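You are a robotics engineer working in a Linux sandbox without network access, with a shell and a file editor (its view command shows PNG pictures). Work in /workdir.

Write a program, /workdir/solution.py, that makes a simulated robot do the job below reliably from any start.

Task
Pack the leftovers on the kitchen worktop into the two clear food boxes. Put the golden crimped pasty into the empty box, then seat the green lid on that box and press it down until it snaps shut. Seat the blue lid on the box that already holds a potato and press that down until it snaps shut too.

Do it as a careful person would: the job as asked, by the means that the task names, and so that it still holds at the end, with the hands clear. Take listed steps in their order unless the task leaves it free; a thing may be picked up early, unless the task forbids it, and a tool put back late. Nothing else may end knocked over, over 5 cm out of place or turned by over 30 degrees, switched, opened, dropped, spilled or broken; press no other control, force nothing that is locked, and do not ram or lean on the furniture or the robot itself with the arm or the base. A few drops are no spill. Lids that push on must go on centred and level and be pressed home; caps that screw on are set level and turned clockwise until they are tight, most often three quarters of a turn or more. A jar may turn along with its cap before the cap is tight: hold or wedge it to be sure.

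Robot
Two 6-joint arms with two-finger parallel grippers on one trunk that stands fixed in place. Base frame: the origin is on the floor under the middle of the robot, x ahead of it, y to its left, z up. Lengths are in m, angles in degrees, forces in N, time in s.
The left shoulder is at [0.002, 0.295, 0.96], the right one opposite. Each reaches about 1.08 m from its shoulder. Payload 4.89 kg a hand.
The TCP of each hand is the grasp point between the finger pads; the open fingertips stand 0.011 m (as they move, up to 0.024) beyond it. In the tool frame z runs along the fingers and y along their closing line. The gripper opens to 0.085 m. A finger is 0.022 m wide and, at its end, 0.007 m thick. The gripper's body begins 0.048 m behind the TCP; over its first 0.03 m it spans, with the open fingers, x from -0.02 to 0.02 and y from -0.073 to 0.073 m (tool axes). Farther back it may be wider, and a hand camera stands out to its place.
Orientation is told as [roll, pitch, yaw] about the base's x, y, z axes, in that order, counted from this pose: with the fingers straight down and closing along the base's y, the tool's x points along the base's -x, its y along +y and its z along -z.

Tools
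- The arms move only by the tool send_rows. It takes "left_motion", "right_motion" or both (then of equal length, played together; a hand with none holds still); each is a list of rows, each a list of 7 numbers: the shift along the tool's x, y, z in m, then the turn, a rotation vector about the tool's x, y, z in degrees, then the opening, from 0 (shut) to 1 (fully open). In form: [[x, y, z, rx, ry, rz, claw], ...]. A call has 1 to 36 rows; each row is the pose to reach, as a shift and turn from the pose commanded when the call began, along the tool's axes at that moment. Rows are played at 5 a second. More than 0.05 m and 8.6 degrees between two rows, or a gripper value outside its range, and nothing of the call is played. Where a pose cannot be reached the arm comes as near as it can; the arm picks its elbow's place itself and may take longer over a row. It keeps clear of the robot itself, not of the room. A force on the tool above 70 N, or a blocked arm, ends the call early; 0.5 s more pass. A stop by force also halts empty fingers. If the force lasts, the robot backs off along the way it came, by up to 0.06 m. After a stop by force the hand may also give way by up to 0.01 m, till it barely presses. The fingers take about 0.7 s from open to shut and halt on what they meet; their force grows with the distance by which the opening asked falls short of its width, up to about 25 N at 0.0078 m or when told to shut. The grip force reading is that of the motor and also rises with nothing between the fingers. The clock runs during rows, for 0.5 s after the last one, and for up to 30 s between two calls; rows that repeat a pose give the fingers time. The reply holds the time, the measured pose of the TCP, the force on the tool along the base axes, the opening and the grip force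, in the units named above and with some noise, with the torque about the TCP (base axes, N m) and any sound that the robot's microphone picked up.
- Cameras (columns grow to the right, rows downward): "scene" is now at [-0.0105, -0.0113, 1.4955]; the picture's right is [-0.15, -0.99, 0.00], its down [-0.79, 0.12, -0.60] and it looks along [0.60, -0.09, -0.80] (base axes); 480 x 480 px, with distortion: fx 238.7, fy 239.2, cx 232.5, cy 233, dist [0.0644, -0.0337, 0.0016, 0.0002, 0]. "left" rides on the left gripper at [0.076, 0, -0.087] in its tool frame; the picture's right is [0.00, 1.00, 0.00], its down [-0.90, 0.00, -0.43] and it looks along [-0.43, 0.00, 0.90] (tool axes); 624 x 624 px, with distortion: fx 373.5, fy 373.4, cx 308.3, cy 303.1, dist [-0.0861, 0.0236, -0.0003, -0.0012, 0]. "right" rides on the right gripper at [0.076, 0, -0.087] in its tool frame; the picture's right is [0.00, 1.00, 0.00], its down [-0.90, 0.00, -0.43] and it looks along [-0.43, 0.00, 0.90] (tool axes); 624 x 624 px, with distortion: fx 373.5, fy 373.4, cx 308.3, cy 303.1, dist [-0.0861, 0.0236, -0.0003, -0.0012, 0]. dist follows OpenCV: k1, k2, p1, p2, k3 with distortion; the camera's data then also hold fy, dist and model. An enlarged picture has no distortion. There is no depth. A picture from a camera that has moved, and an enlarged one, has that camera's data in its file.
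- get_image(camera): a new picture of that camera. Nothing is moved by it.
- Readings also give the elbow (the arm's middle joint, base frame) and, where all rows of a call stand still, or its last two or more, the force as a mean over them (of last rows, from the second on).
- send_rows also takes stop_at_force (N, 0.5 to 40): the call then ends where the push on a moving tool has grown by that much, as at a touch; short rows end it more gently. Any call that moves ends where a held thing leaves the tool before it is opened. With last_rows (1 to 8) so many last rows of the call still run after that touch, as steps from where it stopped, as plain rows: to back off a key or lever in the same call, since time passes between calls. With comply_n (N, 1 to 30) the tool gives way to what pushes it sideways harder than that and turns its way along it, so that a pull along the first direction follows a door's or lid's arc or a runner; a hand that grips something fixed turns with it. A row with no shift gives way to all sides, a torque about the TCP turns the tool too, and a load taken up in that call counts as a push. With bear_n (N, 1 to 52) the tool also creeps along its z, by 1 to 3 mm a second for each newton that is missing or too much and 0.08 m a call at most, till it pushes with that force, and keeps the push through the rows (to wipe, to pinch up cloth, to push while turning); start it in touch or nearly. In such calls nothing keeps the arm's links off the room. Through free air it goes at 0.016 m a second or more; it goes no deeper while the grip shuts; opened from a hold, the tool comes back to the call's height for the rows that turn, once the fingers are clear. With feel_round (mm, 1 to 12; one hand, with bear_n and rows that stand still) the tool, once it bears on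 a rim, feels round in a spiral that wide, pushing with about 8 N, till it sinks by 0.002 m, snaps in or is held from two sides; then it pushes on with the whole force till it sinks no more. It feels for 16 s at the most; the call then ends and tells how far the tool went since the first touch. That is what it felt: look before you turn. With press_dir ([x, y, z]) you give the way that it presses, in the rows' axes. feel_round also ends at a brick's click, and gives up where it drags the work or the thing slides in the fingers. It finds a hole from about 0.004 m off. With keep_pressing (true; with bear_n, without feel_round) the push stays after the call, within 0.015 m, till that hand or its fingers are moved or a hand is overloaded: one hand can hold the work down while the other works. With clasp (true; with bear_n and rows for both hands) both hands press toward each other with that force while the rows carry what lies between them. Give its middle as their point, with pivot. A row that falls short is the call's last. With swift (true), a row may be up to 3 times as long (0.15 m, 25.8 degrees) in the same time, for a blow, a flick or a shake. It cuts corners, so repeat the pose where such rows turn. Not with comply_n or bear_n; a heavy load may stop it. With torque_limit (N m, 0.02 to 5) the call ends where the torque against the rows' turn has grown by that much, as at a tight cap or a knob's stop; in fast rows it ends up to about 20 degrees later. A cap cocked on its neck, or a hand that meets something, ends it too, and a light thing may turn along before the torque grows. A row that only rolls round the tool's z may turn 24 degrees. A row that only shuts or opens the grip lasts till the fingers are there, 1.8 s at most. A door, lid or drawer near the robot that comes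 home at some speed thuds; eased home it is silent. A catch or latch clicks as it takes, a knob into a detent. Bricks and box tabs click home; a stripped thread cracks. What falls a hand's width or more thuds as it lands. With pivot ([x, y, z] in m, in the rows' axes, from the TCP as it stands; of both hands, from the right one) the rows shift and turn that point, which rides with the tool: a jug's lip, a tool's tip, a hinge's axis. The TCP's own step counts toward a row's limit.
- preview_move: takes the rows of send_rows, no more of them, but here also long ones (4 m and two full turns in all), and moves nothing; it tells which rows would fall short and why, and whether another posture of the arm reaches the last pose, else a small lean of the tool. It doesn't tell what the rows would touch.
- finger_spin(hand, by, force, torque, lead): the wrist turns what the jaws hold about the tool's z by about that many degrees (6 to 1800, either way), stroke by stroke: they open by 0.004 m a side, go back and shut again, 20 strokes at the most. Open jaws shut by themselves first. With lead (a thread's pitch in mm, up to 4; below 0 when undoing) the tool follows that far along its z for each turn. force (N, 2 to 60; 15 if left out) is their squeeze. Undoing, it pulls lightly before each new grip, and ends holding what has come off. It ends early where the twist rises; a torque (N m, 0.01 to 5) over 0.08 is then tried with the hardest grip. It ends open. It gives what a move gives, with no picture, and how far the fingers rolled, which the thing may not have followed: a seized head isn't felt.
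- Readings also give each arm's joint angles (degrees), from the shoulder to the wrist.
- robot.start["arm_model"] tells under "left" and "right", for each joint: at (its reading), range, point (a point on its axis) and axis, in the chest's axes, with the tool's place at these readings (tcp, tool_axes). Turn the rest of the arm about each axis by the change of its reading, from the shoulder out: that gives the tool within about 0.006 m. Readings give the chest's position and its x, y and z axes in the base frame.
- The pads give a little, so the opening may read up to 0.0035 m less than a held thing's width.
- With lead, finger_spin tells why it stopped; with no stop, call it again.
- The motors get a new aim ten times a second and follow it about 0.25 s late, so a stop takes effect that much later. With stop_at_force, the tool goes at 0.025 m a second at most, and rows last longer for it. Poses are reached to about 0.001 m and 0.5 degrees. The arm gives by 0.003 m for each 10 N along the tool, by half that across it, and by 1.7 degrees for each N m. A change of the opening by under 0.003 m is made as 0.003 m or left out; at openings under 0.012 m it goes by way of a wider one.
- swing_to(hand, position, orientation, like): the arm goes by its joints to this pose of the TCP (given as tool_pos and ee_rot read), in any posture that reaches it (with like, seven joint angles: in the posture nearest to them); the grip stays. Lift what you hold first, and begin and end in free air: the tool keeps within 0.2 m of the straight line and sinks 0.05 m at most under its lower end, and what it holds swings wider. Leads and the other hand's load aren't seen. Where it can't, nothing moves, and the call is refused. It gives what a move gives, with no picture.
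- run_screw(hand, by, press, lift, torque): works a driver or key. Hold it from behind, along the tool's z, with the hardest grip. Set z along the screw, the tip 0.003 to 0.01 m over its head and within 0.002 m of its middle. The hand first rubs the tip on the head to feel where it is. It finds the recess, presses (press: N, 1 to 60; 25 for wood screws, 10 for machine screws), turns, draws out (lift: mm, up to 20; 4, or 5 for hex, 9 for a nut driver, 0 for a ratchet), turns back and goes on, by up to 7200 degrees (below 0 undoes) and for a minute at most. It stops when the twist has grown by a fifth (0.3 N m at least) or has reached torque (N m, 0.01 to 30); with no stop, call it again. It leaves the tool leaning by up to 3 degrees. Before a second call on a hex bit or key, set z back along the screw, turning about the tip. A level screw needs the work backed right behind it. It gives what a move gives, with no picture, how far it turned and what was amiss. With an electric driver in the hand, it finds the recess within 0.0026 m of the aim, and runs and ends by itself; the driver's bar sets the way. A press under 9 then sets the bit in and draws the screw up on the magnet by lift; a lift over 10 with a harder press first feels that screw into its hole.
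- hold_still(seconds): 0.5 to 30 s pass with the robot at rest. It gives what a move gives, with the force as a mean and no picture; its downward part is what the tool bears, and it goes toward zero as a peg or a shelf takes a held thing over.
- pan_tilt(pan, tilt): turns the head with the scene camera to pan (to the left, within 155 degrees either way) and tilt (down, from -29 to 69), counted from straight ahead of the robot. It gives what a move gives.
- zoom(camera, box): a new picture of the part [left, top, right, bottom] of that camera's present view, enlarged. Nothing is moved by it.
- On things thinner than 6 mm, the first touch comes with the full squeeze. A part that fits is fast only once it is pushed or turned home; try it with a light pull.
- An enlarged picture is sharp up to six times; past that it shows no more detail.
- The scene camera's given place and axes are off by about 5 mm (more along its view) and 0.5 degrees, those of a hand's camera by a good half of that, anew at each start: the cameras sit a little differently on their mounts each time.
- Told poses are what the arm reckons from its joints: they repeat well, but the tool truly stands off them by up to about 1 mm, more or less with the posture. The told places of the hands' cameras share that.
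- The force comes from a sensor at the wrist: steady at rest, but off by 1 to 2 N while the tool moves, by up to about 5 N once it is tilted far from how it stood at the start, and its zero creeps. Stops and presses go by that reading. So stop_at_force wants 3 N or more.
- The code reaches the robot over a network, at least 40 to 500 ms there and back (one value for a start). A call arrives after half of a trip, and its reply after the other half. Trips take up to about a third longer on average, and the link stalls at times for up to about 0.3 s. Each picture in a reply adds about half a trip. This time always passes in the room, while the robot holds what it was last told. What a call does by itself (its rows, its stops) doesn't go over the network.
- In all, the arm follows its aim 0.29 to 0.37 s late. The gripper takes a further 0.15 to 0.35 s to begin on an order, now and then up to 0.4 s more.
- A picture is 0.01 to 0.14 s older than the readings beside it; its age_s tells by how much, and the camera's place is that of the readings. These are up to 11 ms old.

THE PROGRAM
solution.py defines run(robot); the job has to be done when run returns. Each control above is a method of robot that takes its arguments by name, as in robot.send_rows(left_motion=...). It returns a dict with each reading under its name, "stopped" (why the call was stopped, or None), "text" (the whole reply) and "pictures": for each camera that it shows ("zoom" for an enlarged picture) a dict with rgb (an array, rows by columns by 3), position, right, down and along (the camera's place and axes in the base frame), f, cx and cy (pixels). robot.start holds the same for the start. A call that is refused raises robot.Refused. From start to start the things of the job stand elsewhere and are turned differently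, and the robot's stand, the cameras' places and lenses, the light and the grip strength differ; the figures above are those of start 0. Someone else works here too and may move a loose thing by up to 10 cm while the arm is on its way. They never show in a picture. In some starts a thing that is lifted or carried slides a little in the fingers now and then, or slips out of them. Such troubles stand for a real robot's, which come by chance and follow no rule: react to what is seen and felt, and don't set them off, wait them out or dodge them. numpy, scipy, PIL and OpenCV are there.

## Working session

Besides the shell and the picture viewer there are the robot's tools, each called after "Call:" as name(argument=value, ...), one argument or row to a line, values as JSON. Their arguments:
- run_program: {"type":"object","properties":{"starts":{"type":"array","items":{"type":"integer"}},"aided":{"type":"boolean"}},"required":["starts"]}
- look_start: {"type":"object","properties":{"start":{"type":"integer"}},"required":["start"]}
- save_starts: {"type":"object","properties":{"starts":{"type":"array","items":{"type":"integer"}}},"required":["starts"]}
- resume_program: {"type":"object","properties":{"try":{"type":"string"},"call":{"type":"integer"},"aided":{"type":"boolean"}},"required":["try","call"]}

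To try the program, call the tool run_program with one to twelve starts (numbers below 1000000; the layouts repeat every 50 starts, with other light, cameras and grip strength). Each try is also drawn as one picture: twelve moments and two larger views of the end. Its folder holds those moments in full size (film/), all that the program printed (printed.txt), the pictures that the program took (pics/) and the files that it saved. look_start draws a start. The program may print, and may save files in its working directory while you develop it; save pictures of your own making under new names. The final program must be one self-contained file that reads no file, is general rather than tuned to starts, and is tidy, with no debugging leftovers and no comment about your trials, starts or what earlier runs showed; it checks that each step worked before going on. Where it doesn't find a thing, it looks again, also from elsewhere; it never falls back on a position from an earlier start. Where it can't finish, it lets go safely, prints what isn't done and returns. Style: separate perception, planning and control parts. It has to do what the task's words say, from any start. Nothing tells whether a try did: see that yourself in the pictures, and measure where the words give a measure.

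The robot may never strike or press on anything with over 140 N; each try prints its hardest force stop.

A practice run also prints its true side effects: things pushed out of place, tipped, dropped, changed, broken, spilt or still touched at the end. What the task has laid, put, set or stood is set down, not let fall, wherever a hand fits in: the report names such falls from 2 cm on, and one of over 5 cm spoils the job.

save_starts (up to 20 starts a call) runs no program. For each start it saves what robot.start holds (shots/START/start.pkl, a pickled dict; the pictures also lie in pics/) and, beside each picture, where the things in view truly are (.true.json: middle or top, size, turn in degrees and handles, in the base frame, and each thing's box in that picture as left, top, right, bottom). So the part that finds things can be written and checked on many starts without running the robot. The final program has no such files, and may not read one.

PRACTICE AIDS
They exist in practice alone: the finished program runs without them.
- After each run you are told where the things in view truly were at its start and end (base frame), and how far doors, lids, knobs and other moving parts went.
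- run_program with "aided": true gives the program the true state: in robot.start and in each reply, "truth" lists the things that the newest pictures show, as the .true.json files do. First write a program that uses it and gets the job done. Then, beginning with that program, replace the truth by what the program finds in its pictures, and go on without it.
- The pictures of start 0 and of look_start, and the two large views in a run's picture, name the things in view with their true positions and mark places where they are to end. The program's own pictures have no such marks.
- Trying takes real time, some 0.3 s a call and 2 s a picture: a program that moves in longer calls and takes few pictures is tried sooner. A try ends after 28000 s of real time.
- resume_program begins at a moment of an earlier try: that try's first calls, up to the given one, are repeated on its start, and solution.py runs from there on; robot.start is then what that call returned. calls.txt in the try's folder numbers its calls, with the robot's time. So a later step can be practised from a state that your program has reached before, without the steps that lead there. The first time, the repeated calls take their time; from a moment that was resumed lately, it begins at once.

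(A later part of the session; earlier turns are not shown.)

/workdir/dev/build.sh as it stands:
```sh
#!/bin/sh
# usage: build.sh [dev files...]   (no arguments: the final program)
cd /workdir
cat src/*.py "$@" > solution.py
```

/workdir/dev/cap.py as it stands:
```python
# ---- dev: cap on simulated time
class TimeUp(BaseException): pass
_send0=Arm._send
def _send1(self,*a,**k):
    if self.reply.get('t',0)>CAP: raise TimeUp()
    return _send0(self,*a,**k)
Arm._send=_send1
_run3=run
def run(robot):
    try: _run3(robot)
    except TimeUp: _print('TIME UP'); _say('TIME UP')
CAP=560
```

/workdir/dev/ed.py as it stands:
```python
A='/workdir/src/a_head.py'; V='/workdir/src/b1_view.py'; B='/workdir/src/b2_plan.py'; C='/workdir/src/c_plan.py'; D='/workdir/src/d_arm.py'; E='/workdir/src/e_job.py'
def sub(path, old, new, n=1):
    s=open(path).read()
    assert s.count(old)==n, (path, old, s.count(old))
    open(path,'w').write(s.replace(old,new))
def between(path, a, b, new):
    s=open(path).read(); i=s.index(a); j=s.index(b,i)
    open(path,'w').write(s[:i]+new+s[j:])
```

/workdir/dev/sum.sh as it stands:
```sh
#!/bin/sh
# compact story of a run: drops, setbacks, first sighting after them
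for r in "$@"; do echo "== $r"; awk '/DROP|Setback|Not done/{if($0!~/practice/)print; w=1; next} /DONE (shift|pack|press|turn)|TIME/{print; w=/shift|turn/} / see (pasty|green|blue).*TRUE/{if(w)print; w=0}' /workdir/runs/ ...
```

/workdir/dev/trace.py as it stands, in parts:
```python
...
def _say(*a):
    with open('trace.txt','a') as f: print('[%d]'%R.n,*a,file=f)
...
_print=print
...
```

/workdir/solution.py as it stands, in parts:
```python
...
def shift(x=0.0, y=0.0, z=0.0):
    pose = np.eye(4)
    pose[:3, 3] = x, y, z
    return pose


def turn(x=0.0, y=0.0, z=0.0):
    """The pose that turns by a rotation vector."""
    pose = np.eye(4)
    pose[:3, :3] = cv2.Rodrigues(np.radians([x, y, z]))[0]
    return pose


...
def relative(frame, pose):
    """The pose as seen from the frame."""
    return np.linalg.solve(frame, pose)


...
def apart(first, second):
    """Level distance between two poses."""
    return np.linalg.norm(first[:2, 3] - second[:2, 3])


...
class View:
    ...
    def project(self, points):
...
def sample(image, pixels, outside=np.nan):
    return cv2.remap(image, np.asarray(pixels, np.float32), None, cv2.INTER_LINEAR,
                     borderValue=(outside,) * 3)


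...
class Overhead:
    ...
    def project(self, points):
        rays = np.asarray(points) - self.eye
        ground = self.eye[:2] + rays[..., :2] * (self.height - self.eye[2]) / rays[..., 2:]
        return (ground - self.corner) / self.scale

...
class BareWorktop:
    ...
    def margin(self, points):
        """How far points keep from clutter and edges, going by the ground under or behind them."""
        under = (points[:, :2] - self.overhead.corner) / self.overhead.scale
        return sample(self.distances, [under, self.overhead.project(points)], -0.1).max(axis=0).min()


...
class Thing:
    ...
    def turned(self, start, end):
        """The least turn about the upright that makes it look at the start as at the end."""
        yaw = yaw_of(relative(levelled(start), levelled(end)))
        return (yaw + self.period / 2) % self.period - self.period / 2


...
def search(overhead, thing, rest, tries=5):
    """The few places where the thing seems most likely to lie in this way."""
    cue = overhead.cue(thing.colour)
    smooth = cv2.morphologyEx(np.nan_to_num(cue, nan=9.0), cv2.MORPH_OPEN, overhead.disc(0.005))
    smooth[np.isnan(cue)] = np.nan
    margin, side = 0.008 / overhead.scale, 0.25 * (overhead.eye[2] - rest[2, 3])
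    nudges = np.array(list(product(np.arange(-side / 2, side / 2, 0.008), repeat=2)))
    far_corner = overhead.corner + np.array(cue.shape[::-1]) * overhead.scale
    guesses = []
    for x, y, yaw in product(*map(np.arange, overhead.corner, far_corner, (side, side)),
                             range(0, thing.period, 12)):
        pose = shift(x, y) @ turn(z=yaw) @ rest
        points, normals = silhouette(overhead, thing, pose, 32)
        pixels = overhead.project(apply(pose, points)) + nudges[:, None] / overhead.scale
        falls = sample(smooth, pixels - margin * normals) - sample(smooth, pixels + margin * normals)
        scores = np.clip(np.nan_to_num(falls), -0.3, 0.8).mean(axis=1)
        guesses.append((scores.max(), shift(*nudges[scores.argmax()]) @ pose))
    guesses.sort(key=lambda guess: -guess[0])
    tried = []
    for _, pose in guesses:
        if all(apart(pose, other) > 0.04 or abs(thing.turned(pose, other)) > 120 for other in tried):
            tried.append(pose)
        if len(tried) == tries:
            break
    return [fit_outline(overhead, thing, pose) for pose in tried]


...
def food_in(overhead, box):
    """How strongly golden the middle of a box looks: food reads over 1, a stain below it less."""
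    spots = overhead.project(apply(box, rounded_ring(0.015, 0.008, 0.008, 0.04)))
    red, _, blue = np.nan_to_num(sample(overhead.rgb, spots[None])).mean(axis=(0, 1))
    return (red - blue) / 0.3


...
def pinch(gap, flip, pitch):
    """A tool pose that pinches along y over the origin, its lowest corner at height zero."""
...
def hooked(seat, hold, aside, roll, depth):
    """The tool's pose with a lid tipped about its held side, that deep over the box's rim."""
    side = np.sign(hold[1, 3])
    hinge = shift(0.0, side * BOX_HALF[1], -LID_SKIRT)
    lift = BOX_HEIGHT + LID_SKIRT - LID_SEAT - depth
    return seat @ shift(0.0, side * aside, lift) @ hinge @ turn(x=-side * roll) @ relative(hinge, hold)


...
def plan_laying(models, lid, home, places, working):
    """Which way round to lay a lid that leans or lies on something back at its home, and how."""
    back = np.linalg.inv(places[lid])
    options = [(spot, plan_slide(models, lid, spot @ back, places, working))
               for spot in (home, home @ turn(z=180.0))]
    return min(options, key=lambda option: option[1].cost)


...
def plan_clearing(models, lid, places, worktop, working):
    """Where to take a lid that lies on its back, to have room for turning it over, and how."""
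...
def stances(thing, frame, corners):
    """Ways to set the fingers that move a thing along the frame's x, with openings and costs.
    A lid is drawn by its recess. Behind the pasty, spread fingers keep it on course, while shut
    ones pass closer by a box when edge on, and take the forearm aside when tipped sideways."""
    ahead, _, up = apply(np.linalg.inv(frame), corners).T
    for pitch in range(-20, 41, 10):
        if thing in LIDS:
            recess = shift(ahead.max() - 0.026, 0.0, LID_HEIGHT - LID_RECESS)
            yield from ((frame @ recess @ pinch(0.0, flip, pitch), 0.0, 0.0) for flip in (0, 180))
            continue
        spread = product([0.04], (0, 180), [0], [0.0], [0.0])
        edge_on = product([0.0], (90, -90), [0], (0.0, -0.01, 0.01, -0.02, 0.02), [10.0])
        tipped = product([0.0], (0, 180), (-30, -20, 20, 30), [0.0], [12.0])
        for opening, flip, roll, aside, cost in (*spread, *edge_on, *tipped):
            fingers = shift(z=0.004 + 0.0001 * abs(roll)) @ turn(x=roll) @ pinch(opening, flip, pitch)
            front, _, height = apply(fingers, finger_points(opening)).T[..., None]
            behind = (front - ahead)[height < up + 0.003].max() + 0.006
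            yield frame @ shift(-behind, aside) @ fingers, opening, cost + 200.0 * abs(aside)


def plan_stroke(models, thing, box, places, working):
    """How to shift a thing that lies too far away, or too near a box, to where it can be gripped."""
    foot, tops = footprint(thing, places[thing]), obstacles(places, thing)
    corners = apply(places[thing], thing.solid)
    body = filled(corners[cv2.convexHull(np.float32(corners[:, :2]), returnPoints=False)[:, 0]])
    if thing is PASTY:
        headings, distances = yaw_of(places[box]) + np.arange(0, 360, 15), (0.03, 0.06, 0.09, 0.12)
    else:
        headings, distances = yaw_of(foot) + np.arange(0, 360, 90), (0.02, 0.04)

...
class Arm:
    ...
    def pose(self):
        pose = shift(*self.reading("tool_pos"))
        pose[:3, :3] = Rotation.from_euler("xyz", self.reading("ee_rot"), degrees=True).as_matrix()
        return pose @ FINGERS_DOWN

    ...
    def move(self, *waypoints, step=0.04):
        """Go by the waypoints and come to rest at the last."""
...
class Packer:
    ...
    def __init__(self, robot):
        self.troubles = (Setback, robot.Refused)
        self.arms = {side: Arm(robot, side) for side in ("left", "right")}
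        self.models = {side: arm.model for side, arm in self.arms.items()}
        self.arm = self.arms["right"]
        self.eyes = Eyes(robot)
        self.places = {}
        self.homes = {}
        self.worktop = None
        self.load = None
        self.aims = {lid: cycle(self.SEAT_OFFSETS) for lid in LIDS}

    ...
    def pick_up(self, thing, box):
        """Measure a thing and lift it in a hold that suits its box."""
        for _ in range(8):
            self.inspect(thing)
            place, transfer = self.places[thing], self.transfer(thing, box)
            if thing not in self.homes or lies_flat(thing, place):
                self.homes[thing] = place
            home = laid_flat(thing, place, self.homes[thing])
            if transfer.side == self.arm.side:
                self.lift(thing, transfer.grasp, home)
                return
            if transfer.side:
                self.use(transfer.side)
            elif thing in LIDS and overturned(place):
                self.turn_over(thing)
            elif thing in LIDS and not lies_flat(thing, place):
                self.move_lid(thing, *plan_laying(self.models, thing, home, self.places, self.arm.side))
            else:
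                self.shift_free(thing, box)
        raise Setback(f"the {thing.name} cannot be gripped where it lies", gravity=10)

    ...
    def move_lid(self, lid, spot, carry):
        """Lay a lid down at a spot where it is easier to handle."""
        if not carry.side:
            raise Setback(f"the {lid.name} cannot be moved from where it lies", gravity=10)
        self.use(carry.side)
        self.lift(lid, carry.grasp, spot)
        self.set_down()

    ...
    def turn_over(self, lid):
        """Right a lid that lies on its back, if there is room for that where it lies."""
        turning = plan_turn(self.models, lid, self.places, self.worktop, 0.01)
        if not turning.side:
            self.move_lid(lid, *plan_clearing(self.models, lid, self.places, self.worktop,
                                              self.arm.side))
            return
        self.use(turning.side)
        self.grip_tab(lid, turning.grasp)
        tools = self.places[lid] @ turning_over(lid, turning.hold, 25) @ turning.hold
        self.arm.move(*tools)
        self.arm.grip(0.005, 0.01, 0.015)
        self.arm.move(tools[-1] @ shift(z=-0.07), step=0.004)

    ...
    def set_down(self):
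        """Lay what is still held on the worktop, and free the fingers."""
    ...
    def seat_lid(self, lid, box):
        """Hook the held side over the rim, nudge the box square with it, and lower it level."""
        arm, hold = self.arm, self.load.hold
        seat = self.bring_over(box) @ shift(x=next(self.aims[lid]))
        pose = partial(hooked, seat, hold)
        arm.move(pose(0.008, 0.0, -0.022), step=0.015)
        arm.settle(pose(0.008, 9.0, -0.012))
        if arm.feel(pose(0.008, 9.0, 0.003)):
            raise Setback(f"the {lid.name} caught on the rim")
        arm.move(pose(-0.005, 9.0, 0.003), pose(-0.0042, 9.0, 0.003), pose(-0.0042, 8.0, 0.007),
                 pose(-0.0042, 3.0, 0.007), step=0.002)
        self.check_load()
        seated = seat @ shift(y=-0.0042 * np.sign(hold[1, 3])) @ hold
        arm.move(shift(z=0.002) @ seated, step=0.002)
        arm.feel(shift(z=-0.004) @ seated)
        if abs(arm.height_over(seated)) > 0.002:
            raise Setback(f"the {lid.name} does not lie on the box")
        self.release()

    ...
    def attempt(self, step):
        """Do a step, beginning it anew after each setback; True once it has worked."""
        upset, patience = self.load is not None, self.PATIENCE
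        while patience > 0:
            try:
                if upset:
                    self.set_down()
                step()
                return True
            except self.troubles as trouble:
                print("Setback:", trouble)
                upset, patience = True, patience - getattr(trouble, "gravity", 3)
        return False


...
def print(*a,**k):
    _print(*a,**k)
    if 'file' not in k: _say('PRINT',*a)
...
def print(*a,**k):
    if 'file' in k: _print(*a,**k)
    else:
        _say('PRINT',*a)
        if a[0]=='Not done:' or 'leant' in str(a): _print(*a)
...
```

Call:
run_program(
  starts=[20,22,24,25,32,33],
  aided=true,
)

```text
start 20: the program ran to its end; ended at 308 s after 144 calls; force stops 0; side effects: none; picture: runs/052_start20/film.png
truly, at the start (base frame, m): pasty middle [0.74, 0.003, 0.947], turned -149.0 degrees; food box middle [0.597, -0.01, 0.96], turned -88.0 degrees; food box middle [0.521, 0.168, 0.96], turned -88.0 degrees; baking potato middle [0.521, 0.168, 0.959], turned -88.0 degrees; lid middle [0.526, 0.338, 0.948], turned -88.0 degrees; lid middle [0.522, -0.172, 0.948], turned -88.0 degrees; baking potato middle [0.704, 0.394, 0.954], turned -88.0 degrees
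truly, at the end (base frame, m): pasty middle [0.74, 0.003, 0.947], turned -149.0 degrees; food box middle [0.597, -0.01, 0.96], turned -88.0 degrees; food box middle [0.525, 0.169, 0.96], turned -88.0 degrees
truly, parts that move: top north units drawer slides from 0 (shut) to 475 (open) mm: 0 at the start, 0 to 0 on the way, 0 at the end; dial turns from 0 (shut) to 355 (open) degrees: 0 at the start, 0 to 0 on the way, 0 at the end; second north units drawer slides from 0 (shut) to 475 (open) mm: 0 at the start, 0 to 0 on the way, 0 at the end; pressure cooker stop button slides from 0 (shut) to 3 (open) mm: -0 at the start, -0 to -0 on the way, -0 at the end; pressure cooker lid catch slides from 0 (shut) to 20 (open) mm: 0 at the start, 0 to 0 on the way, 0 at the end; pressure cooker start button slides from 0 (shut) to 3 (open) mm: -0 at the start, -0 to -0 on the way, -0 at the end

start 22: the program ran to its end; ended at 277 s after 131 calls; force stops 0; side effects: none; picture: runs/052_start22/film.png
truly, at the start (base frame, m): pasty middle [0.637, 0.077, 0.947], turned -107.0 degrees; food box middle [0.633, -0.191, 0.96], turned 60.0 degrees; food box middle [0.491, 0.1, 0.96], turned -97.0 degrees; baking potato middle [0.491, 0.1, 0.959], turned -97.0 degrees; lid middle [0.442, -0.237, 0.948], turned -97.0 degrees; lid middle [0.521, 0.268, 0.948], turned -97.0 degrees; saucepan lid middle [0.615, -0.456, 1.045], turned -157.0 degrees; saucepan middle [0.539, -0.489, 0.979], turned -157.0 degrees
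truly, at the end (base frame, m): pasty middle [0.637, 0.077, 0.947], turned -107.0 degrees; food box middle [0.633, -0.191, 0.96], turned 60.0 degrees; food box middle [0.495, 0.1, 0.96], turned -96.0 degrees; third cooker-side wall cupboard cupboard door middle [0.692, -0.283, 1.678], turned to 0.0 degrees (shut 0.0, open 94.0)
truly, parts that move: third cooker-side wall cupboard cupboard door turns from 0 (shut) to 94 (open) degrees: 0 at the start, 0 to 0 on the way, 0 at the end; top north units drawer slides from 0 (shut) to 475 (open) mm: 0 at the start, 0 to 0 on the way, 0 at the end; dial turns from 0 (shut) to 355 (open) degrees: 0 at the start, 0 to 0 on the way, 0 at the end; second north units drawer slides from 0 (shut) to 475 (open) mm: 0 at the start, 0 to 0 on the way, 0 at the end; pressure cooker stop button slides from 0 (shut) to 3 (open) mm: -0 at the start, -0 to -0 on the way, -0 at the end; pressure cooker lid catch slides from 0 (shut) to 20 (open) mm: 0 at the start, 0 to 0 on the way, 0 at the end; pressure cooker start button slides from 0 (shut) to 3 (open) mm: -0 at the start, -0 to -0 on the way, -0 at the end

start 24: the program ran to its end; ended at 349 s after 141 calls; force stops 0; side effects: none; picture: runs/052_start24/film.png
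truly, at the start (base frame, m): pasty middle [0.709, 0.131, 0.947], turned 117.0 degrees; food box middle [0.745, -0.153, 0.96], turned -33.0 degrees; food box middle [0.501, 0.06, 0.96], turned -95.0 degrees; baking potato middle [0.501, 0.06, 0.959], turned -95.0 degrees; lid middle [0.527, 0.228, 0.948], turned -95.0 degrees; baking potato middle [0.711, 0.261, 0.954], turned -95.0 degrees; lid middle [0.459, -0.278, 0.948], turned -95.0 degrees
truly, at the end (base frame, m): pasty middle [0.709, 0.131, 0.947], turned 117.0 degrees; food box middle [0.745, -0.153, 0.96], turned -33.0 degrees; food box middle [0.505, 0.06, 0.96], turned -95.0 degrees; third cooker-side wall cupboard cupboard door middle [0.71, -0.318, 1.678], turned to 0.0 degrees (shut 0.0, open 94.0)
truly, parts that move: third cooker-side wall cupboard cupboard door turns from 0 (shut) to 94 (open) degrees: 0 at the start, 0 to 0 on the way, 0 at the end; top north units drawer slides from 0 (shut) to 475 (open) mm: 0 at the start, 0 to 0 on the way, 0 at the end; dial turns from 0 (shut) to 355 (open) degrees: 0 at the start, 0 to 0 on the way, 0 at the end; second north units drawer slides from 0 (shut) to 475 (open) mm: 0 at the start, 0 to 0 on the way, 0 at the end; pressure cooker stop button slides from 0 (shut) to 3 (open) mm: -0 at the start, -0 to -0 on the way, -0 at the end; pressure cooker lid catch slides from 0 (shut) to 20 (open) mm: 0 at the start, 0 to 0 on the way, 0 at the end; pressure cooker start button slides from 0 (shut) to 3 (open) mm: -0 at the start, -0 to -0 on the way, -0 at the end

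start 25: the program ran to its end; ended at 277 s after 134 calls; force stops 0; side effects: none; picture: runs/052_start25/film.png
truly, at the start (base frame, m): pasty middle [0.858, -0.083, 0.947], turned 14.0 degrees; food box middle [0.525, -0.111, 0.96], turned 162.0 degrees; food box middle [0.503, 0.054, 0.96], turned -94.0 degrees; lid middle [0.471, -0.285, 0.948], turned -94.0 degrees; baking potato middle [0.503, 0.054, 0.959], turned -94.0 degrees; lid middle [0.523, 0.223, 0.948], turned -94.0 degrees; saucepan lid middle [0.655, -0.496, 1.045], turned -154.0 degrees
truly, at the end (base frame, m): pasty middle [0.858, -0.083, 0.947], turned 14.0 degrees; food box middle [0.525, -0.111, 0.96], turned 162.0 degrees; food box middle [0.506, 0.045, 0.96], turned -94.0 degrees; third cooker-side wall cupboard cupboard door middle [0.723, -0.318, 1.678], turned to 0.0 degrees (shut 0.0, open 94.0)
truly, parts that move: third cooker-side wall cupboard cupboard door turns from 0 (shut) to 94 (open) degrees: 0 at the start, 0 to 0 on the way, 0 at the end; top north units drawer slides from 0 (shut) to 475 (open) mm: 0 at the start, 0 to 0 on the way, 0 at the end; dial turns from 0 (shut) to 355 (open) degrees: 0 at the start, 0 to 0 on the way, 0 at the end; second north units drawer slides from 0 (shut) to 475 (open) mm: 0 at the start, 0 to 0 on the way, 0 at the end; pressure cooker stop button slides from 0 (shut) to 3 (open) mm: -0 at the start, -0 to -0 on the way, -0 at the end; pressure cooker lid catch slides from 0 (shut) to 20 (open) mm: 0 at the start, 0 to 0 on the way, 0 at the end; pressure cooker start button slides from 0 (shut) to 3 (open) mm: -0 at the start, -0 to -0 on the way, -0 at the end

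start 32: the program ran to its end; ended at 402 s after 155 calls; force stops 0; side effects: food box/cap is still touched; picture: runs/052_start32/film.png
truly, at the start (base frame, m): pasty middle [0.741, -0.131, 0.947], turned -116.0 degrees; food box middle [0.469, -0.021, 0.96], turned 2.0 degrees; food box middle [0.45, 0.16, 0.96], turned -89.0 degrees; lid middle [0.449, -0.181, 0.948], turned -89.0 degrees; baking potato middle [0.45, 0.16, 0.959], turned -89.0 degrees; lid middle [0.456, 0.33, 0.948], turned -89.0 degrees; saucepan lid middle [0.651, -0.374, 1.045], turned -149.0 degrees; saucepan middle [0.58, -0.417, 0.979], turned -149.0 degrees; baking potato middle [0.635, 0.384, 0.954], turned -89.0 degrees
truly, at the end (base frame, m): pasty middle [0.741, -0.131, 0.947], turned -116.0 degrees; food box middle [0.469, -0.021, 0.96], turned 2.0 degrees; food box middle [0.45, 0.155, 0.96], turned -89.0 degrees; lid middle [0.516, 0.149, 0.971], turned -94.0 degrees; baking potato middle [0.45, 0.155, 0.959], turned -89.0 degrees; top north units drawer middle [0.612, 0.16, 0.805], slid to 0.0 (shut 0.0, open 0.475); lid middle [0.449, -0.181, 0.948], turned -89.0 degrees; baking potato middle [0.635, 0.384, 0.954], turned -89.0 degrees; second north units drawer middle [0.612, 0.16, 0.655], slid to 0.0 (shut 0.0, open 0.475); dial middle [0.816, 0.339, 0.978], turned to 0.0 degrees (shut 0.0, open 355.0); kitchen timer middle [0.816, 0.339, 0.947], turned -89.0 degrees; second cooker-side wall cupboard cupboard door middle [0.694, 0.155, 1.678], turned to 0.0 degrees (shut 0.0, open 94.0)
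truly, parts that move: second cooker-side wall cupboard cupboard door turns from 0 (shut) to 94 (open) degrees: 0 at the start, 0 to 0 on the way, 0 at the end; third cooker-side wall cupboard cupboard door turns from 0 (shut) to 94 (open) degrees: 0 at the start, 0 to 0 on the way, 0 at the end; top north units drawer slides from 0 (shut) to 475 (open) mm: 0 at the start, 0 to 0 on the way, 0 at the end; dial turns from 0 (shut) to 355 (open) degrees: 0 at the start, 0 to 0 on the way, 0 at the end; second north units drawer slides from 0 (shut) to 475 (open) mm: 0 at the start, 0 to 0 on the way, 0 at the end; pressure cooker stop button slides from 0 (shut) to 3 (open) mm: -0 at the start, -0 to -0 on the way, -0 at the end; pressure cooker lid catch slides from 0 (shut) to 20 (open) mm: 0 at the start, 0 to 0 on the way, 0 at the end; pressure cooker start button slides from 0 (shut) to 3 (open) mm: -0 at the start, -0 to -0 on the way, -0 at the end
TIME UP

start 33: the program ran to its end; ended at 404 s after 167 calls; force stops 0; side effects: none; picture: runs/052_start33/film.png
truly, at the start (base frame, m): pasty middle [0.823, 0.252, 0.947], turned -66.0 degrees; food box middle [0.53, 0.018, 0.96], turned -6.0 degrees; food box middle [0.473, 0.176, 0.96], turned -87.0 degrees; lid middle [0.475, 0.346, 0.948], turned -87.0 degrees; baking potato middle [0.652, 0.405, 0.954], turned -87.0 degrees; pressure cooker lid catch middle [0.634, 0.665, 1.181], slid to 0.0 (shut 0.0, open 0.02); baking potato middle [0.473, 0.176, 0.959], turned -87.0 degrees; lid middle [0.48, -0.164, 0.948], turned -87.0 degrees; dial middle [0.834, 0.364, 0.978], turned to 0.0 degrees (shut 0.0, open 355.0); pressure cooker stop button middle [0.66, 0.649, 0.995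], slid to -0.0 (shut 0.0, open 0.003); kitchen timer middle [0.834, 0.364, 0.947], turned -87.0 degrees; pressure cooker start button middle [0.626, 0.694, 0.995], slid to -0.0 (shut 0.0, open 0.003)
truly, at the end (base frame, m): pasty middle [0.823, 0.252, 0.947], turned -66.0 degrees; food box middle [0.53, 0.018, 0.96], turned -6.0 degrees; food box middle [0.478, 0.167, 0.96], turned -88.0 degrees; second cooker-side wall cupboard cupboard door middle [0.717, 0.177, 1.678], turned to 0.0 degrees (shut 0.0, open 94.0); third cooker-side wall cupboard cupboard door middle [0.735, -0.169, 1.678], turned to 0.0 degrees (shut 0.0, open 94.0)
truly, parts that move: pressure cooker lid catch slides from 0 (shut) to 20 (open) mm: 0 at the start, 0 to 0 on the way, 0 at the end; dial turns from 0 (shut) to 355 (open) degrees: 0 at the start, 0 to 0 on the way, 0 at the end; pressure cooker stop button slides from 0 (shut) to 3 (open) mm: -0 at the start, -0 to -0 on the way, -0 at the end; pressure cooker start button slides from 0 (shut) to 3 (open) mm: -0 at the start, -0 to -0 on the way, -0 at the end; second cooker-side wall cupboard cupboard door turns from 0 (shut) to 94 (open) degrees: 0 at the start, 0 to 0 on the way, 0 at the end; third cooker-side wall cupboard cupboard door turns from 0 (shut) to 94 (open) degrees: 0 at the start, 0 to 0 on the way, 0 at the end; top north units drawer slides from 0 (shut) to 475 (open) mm: 0 at the start, 0 to 0 on the way, 0 at the end; second north units drawer slides from 0 (shut) to 475 (open) mm: 0 at the start, 0 to 0 on the way, 0 at the end
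```

```bash
cd /workdir; sed -i 's/DONE (shift|pack|press|turn)/DONE (shift|pack|press|turn|move)/; s/w=\/shift|turn\//w=\/shift|turn|move\//' dev/sum.sh; N=30 dev/sum.sh 052_start20 052_start22 052_start24 052_start25 052_start32 052_start33
```

```text
== 052_start20
[53] DROP 0.038413114661098036
[57] see blue lid 0.87/1.00 [0.9773 y94.6 t45.0] TRUE [0.587, 0.174, 0.971] y-86.0 t46
[70] DONE move_lid [79.  0. 21.] lean 45
[73] see blue lid 0.94/1.00 [0.9570 y91.6 t0.0] TRUE [0.524, 0.339, 0.948] y-88.0 t0
[85] DROP h1
[89] see blue lid 0.85/1.00 [1.0052 y91.0 t11.6] TRUE [0.504, 0.168, 0.995] y-89.0 t12
[104] DROP h2
[108] see blue lid 0.88/1.00 [1.0038 y91.7 t9.9] TRUE [0.532, 0.168, 0.995] y-89.0 t11
[142] DONE press_lid left lean 0
== 052_start22
[33] DROP 0.03942737081649101
[37] see blue lid 0.99/1.00 [0.9772 y81.7 t47.0] TRUE [0.553, 0.09, 0.971] y-98.0 t47
[51] DONE move_lid [-79.  -0.  21.] lean 47
[54] see blue lid 1.00/1.00 [0.9570 y82.3 t0.0] TRUE [0.519, 0.264, 0.948] y-98.0 t0
[66] DROP h1
[70] see blue lid 1.00/1.00 [1.0042 y83.7 t12.4] TRUE [0.472, 0.102, 0.995] y-96.0 t12
[85] DROP h2
[89] see blue lid 0.95/1.00 [1.0047 y82.9 t10.4] TRUE [0.503, 0.098, 0.995] y-97.0 t11
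[129] DONE press_lid right lean 0
== 052_start24
[31] DROP 0.04348340333757955
[35] see blue lid 1.00/1.00 [0.9781 y82.6 t46.3] TRUE [0.564, 0.051, 0.971] y-97.0 t47
[40] the fingers missed the lid's rim
[55] see blue lid 1.00/1.00 [0.9772 y79.3 t45.1] TRUE [0.566, 0.045, 0.971] y-101.0 t46
[68] DONE move_lid [79.  0. 21.] lean 45
[71] see blue lid 0.98/1.00 [0.9570 y84.7 t0.0] TRUE [0.526, 0.229, 0.948] y-95.0 t0
[83] DROP h1
[87] see blue lid 0.75/0.75 [1.0032 y84.0 t16.7] TRUE [0.47, 0.063, 0.993] y-96.0 t16
[98]  8 (left hand): the held thing left the tool
[102] see blue lid 0.94/0.94 [1.0032 y47.0 t9.5] TRUE [0.48, 0.084, 0.994] y-133.0 t8
[139] DONE press_lid left lean 0
== 052_start25
[33] DROP 0.03946594779123288
[37] see blue lid 1.00/1.00 [0.9780 y84.6 t46.3] TRUE [0.565, 0.046, 0.971] y-96.0 t47
[53] DONE move_lid [-79.  -0.  21.] lean 46
[56] see blue lid 1.00/1.00 [0.9570 y87.0 t0.0] TRUE [0.522, 0.222, 0.948] y-93.0 t0
[71] DROP h1
[75] see blue lid 0.77/0.77 [1.0044 y87.7 t14.7] TRUE [0.474, 0.046, 0.994] y-93.0 t15
[90] DROP h2
[94] see blue lid 1.00/1.00 [1.0052 y86.4 t10.7] TRUE [0.513, 0.044, 0.995] y-94.0 t11
[132] DONE press_lid right lean 1
== 052_start32
[33] DROP 0.04595204828845775
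[37] see blue lid 1.00/1.00 [0.9782 y91.4 t45.6] TRUE [0.513, 0.161, 0.971] y-89.0 t47
[46]  12 (right hand): the held thing left the tool
[50] see blue lid 1.00/1.00 [0.9766 y89.1 t44.2] TRUE [0.52, 0.157, 0.97] y-91.0 t45
[60]  10 (right hand): the held thing left the tool
[67] see blue lid 1.00/1.00 [0.9570 y94.4 t0.0] TRUE [0.462, 0.346, 0.948] y-86.0 t0
[81] DROP h1
[85] see blue lid 1.00/1.00 [1.0037 y91.7 t12.6] TRUE [0.433, 0.155, 0.995] y-88.0 t12
[98] DROP h2
[102] see blue lid 0.98/1.00 [1.0040 y90.3 t12.0] TRUE [0.468, 0.156, 0.995] y-90.0 t12
[116]  6 (right hand): the held thing left the tool
[120] see blue lid 1.00/1.00 [1.0073 y91.8 t10.6] TRUE [0.456, 0.157, 0.998] y-88.0 t11
[128] the fingers missed the lid's rim
[133] see blue lid 1.00/1.00 [1.0051 y91.3 t10.1] TRUE [0.459, 0.156, 0.995] y-89.0 t10
[144]  5 (right hand): the held thing left the tool
[148] see blue lid 1.00/1.00 [0.9787 y90.0 t46.7] TRUE [0.511, 0.153, 0.972] y-90.0 t48
[155] the fingers missed the lid's rim
[155] TIME UP
== 052_start33
[32]  5 (right hand): the held thing left the tool
[39] see blue lid 0.97/1.00 [0.9570 y92.4 t0.0] TRUE [0.473, 0.346, 0.948] y-87.0 t0
[51] DROP 0.03939677460648289
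[55] see blue lid 1.00/1.00 [0.9771 y93.4 t46.2] TRUE [0.536, 0.18, 0.971] y-86.0 t47
[80] DONE move_lid [-79.   1.  22.] lean 40
[83] see blue lid 0.95/1.00 [0.9570 y90.1 t0.0] TRUE [0.47, 0.341, 0.948] y-90.0 t0
[105] DROP h1
[109] see blue lid 1.00/1.00 [1.0034 y93.0 t12.5] TRUE [0.455, 0.166, 0.995] y-87.0 t12
[124] DROP h2
[128] see blue lid 0.95/1.00 [1.0043 y91.2 t10.2] TRUE [0.485, 0.168, 0.995] y-89.0 t11
[165] DONE press_lid right lean 0
```

```bash
cd /workdir; grep -n "STOP" runs/048_start16/trace.txt | cut -c1-220; n=$(grep -m1 "STOP.*force" runs/048_start16/trace.txt | sed 's/^\[\([0-9]*\)\].*/\1/'); echo $n; awk -F'[][]' -v a=$((n-22)) -v b=$((n+16)) '$2>=a && $2<=b' runs/048_start16/trace.txt | cut -c1-260; awk 'length>100{print FILENAME": "FNR": "length}' src/*.py
```

```text
38:[67] PRINT   [67] STOP stopped in row 4 (left hand): the force on the tool passed its limit at 70 N (the readings
67
[45] see box for the pasty 0.96/1.00 [0.5881 -0.1553 0.9300 y149.4 t0.0] TRUE [0.588, -0.155, 0.96] y-30.0 t0 [0.93, 0.991]
[47] see green lid 0.95/1.00 [0.4315 -0.1738 0.9570 y88.4 t0.0] TRUE [0.432, -0.173, 0.948] y-91.0 t0 [0.94, 0.957]
[49] feel False [-0.4 -0.  -0. ] z 1.0022 gap 0.0300 g 0.0 F [0.1 0.2 0.6]
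[51] feel True [-0.1 -0.2  7.4] z 0.9766 gap 0.0300 g 0.3 F [0.  0.4 1.4]
[54] settle [-0.1  0.8  0.6] z 0.9785 gap 0.0300 g 0.0 F [0.  0.2 0.6]
[55] grip 0.0000 z 0.9785 gap 0.0118 g 34.3 F [-0.1  0.9  0.5]
[56] DONE pick_up left lean 0
[58] check_load green lid 0.55/0.58 (-0.7 -0.0 -0.4 mm; 0.5 -0.7 -0.0 deg) [0.6230 -0.1010 1.0379 y149.0 t0.9] TRUE [0.622, -0.101, 1.029] y-31.0 t0 [1.021, 1.038]
[59] bring_over box for the pasty 0.38/0.42 (0.4 0.7 0.0 mm; 0.0 -0.0 -0.2 deg) [0.5873 -0.1558 0.9300 y149.2 t0.0] TRUE [0.588, -0.155, 0.96] y-30.0 t0 [0.93, 0.991]
[62] settle [ 0.3 -0.2  0.1] z 1.0414 gap 0.0118 g 33.7 F [0.5 0.4 0.2]
[63] feel False [ 0.2 -0.1  0.5] z 1.0268 gap 0.0118 g 33.4 F [ 0.6 -0.2  0.2]
[65] check_load green lid 0.52/0.58 (-1.3 -0.0 -0.5 mm; 0.7 -0.8 -0.0 deg) [0.5905 -0.1526 1.0023 y149.5 t2.4] TRUE [0.59, -0.152, 0.994] y-31.0 t3 [0.983, 1.005]
[67] PRINT   [67] STOP stopped in row 4 (left hand): the force on the tool passed its limit at 70 N (the readings
[67] PRINT Setback: stopped in row 4 (left hand): the force on the tool passed its limit at 70 N (the readings are from after the stop); the commanded pose is now the measured one
[68] grip 0.0120 z 1.0226 gap 0.0115 g 0.0 F [0.  1.  2.9]
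[69] DONE let_go_safely left lean 0
[71] grip 0.0850 z 1.0595 gap 0.0851 g 0.1 F [0.1 0.4 0.7]
[72] see green lid 0.89/1.00 [0.5864 -0.1582 0.9993 y149.0 t0.0] TRUE [0.586, -0.158, 0.991] y-31.0 t0 [0.982, 0.999]
[74] feel False [-0.1 -0.  -0.5] z 1.0440 gap 0.0303 g 0.1 F [0.2 0.9 0.5]
[76] feel True [-0.4 -0.   6.9] z 1.0184 gap 0.0303 g 0.7 F [0.5 0.4 1.3]
[78] settle [-0.2 -0.  -0.3] z 1.0194 gap 0.0303 g 0.1 F [0.  0.7 0.1]
[79] grip 0.0000 z 1.0195 gap 0.0118 g 34.1 F [0.2 0.4 0.2]
[80] DONE pick_up left lean 0
[82] check_load green lid 0.55/0.58 (0.2 -0.0 -0.1 mm; 0.2 -0.5 -0.0 deg) [0.6202 -0.0986 1.0396 y149.6 t0.9] TRUE [0.62, -0.099, 1.031] y-30.0 t0 [1.022, 1.04]
[83] bring_over box for the pasty 0.36/0.41 (0.2 3.7 0.0 mm; 0.0 -0.0 -0.7 deg) [0.5860 -0.1584 0.9300 y148.7 t0.0] TRUE [0.587, -0.158, 0.96] y-31.0 t0 [0.93, 0.991]
src/b2_plan.py: 82: 101
src/b2_plan.py: 244: 101
src/b2_plan.py: 250: 101
src/c_plan.py: 231: 103
src/c_plan.py: 382: 102
src/c_plan.py: 389: 101
src/e_job.py: 194: 104
```

```bash
cd /workdir/dev; python3 - <<'EOF'
from ed import *
sub(E,"arm.move(pose(0.008, 0.0, -0.022), step=0.015)","arm.move(pose(0.0, 0.0, -0.022), step=0.015)")
sub(E,'''                self.move_lid(thing, *plan_laying(self.models, thing, home, self.places, self.arm.side))
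''','''                spot, carry = plan_laying(self.models, thing, home, self.places, self.arm.side)
                self.move_lid(thing, spot, carry)
''')
sub(E,'''            self.move_lid(lid, *plan_clearing(self.models, lid, self.places, self.worktop,
                                              self.arm.side))
''','''            spot, carry = plan_clearing(self.models, lid, self.places, self.worktop, self.arm.side)
            self.move_lid(lid, spot, carry)
''')
sub(E,'''        upset, patience = self.load is not None, self.PATIENCE
        while patience > 0:
            try:
                if upset:
                    self.set_down()
                step()
''','''        patience = self.PATIENCE
        while patience > 0:
            try:
                if self.interrupted:
                    self.set_down()
                    self.interrupted = False
                step()
''')
sub(E,'''                upset, patience = True, patience - getattr(trouble, "gravity", 3)
''','''                self.interrupted = True
                patience -= trouble.gravity if isinstance(trouble, Setback) else 3
''')
sub(E,'''        self.places = {}
        self.homes = {}
        self.worktop = None
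        self.load = None
''','''        self.places = {}  # where each thing was last seen
        self.homes = {}   # where it belongs while it lies on the worktop
        self.worktop = None
        self.load = None
        self.interrupted = False
''')
sub(B,'''        return sample(self.distances, [under, self.overhead.project(points)], -0.1).max(axis=0).min()
''','''        behind = self.overhead.project(points)
        return sample(self.distances, [under, behind], outside=-0.1).max(axis=0).min()
''')
sub(B,'''        falls = sample(smooth, pixels - margin * normals) - sample(smooth, pixels + margin * normals)
        scores = np.clip(np.nan_to_num(falls), -0.3, 0.8).mean(axis=1)
''','''        inside, outside = (sample(smooth, pixels + way * margin * normals) for way in (-1, 1))
        scores = np.clip(np.nan_to_num(inside - outside), -0.3, 0.8).mean(axis=1)
''')
sub(B,'''        if all(apart(pose, other) > 0.04 or abs(thing.turned(pose, other)) > 120 for other in tried):
''','''        if all(apart(pose, old) > 0.04 or abs(thing.turned(pose, old)) > 120 for old in tried):
''')
sub(B,'''"""How strongly golden the middle of a box looks: food reads over 1, a stain below it less."""''','''"""How golden the middle of a box looks."""''')
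sub(B,"return (red - blue) / 0.3","return red - blue")
sub(C,'''    return seat @ shift(0.0, side * aside, lift) @ hinge @ turn(x=-side * roll) @ relative(hinge, hold)
''','''    tipped = hinge @ turn(x=-side * roll) @ relative(hinge, hold)
    return seat @ shift(0.0, side * aside, lift) @ tipped
''')
sub(C,'''            fingers = shift(z=0.004 + 0.0001 * abs(roll)) @ turn(x=roll) @ pinch(opening, flip, pitch)
''','''            clearance = 0.004 + 0.0001 * abs(roll)
            fingers = shift(z=clearance) @ turn(x=roll) @ pinch(opening, flip, pitch)
''')
sub(C,'''"""How to shift a thing that lies too far away, or too near a box, to where it can be gripped."""''','''"""How to shift a thing that lies too far away, or too near a box, till it can be gripped."""''')
EOF
cd ..; awk 'length>100{print FILENAME": "FNR": "length}' src/*.py; cat > dev/unused.py <<'EOF'
import ast,re,collections
src=open('/workdir/solution.py').read(); t=ast.parse(src)
defs=set(); uses=collections.Counter()
for n in ast.walk(t):
    if isinstance(n,(ast.FunctionDef,ast.ClassDef)): defs.add(n.name)
    elif isinstance(n,ast.Name): (uses.update([n.id]) if isinstance(n.ctx,ast.Load) else defs.add(n.id))
    elif isinstance(n,ast.Attribute): (uses.update([n.attr]) if isinstance(n.ctx,ast.Load) else defs.add(n.attr))
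    elif isinstance(n,ast.alias): defs.add(n.asname or n.name)
print('unused',[d for d in defs if not uses[d]])
for f in ast.walk(t):
    if isinstance(f,ast.FunctionDef):
        st={n.id for n in ast.walk(f) if isinstance(n,ast.Name) and not isinstance(n.ctx,ast.Load)}|{a.arg for a in f.args.args}
        ld={n.id for n in ast.walk(f) if isinstance(n,ast.Name) and isinstance(n.ctx,ast.Load)}
        if st-ld-{'_','self'}: print(f.name,st-ld-{'_'})
        import builtins
        glob={n.name for n in t.body if isinstance(n,(ast.FunctionDef,ast.ClassDef))}|{x.id for n in t.body if isinstance(n,ast.Assign) for x in ast.walk(n.targets[0]) if isinstance(x,ast.Name)}|{a.asname or a.name for a in ast.walk(t) if isinstance(a,ast.alias)}
        if f.col_offset<=4:
            st|={a.arg for a in ast.walk(f) if isinstance(a,ast.arg)}|{n.name for n in ast.walk(f) if isinstance(n,ast.FunctionDef)}
            u=ld-st-glob-set(dir(builtins))
            if u: print('  free in',f.name,u)
EOF
dev/build.sh; python3 dev/unused.py
```

```text
unused ['_', 'run']
  free in residuals {'pairs', 'correction'}
  free in moved {'thing', 'grounded', 'pose', 'play', 'pivot'}
  free in misfit {'moved', 'points', 'edges', 'normals', 'overhead', 'pixels'}
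  free in residuals {'span', 'misfit', 'weights'}
  free in seating_cost {'places', 'box', 'thing'}
  free in room {'body', 'tops'}
  free in attempt {'trouble'}
```

```bash
cd /workdir; cat > dev/quiet.py <<'EOF'
def print(*a,**k):
    if 'file' in k: _print(*a,**k)
    else:
        _say('PRINT',*a)
        if a[0]=='Not done:' or 'leant' in str(a): _print(*a)
EOF
sed -i 's/^CAP=560/CAP=800/' dev/cap.py; dev/build.sh dev/rec.py dev/trace.py dev/quiet.py dev/cap.py; python3 -c "import solution"
```

```text
(no output)
```

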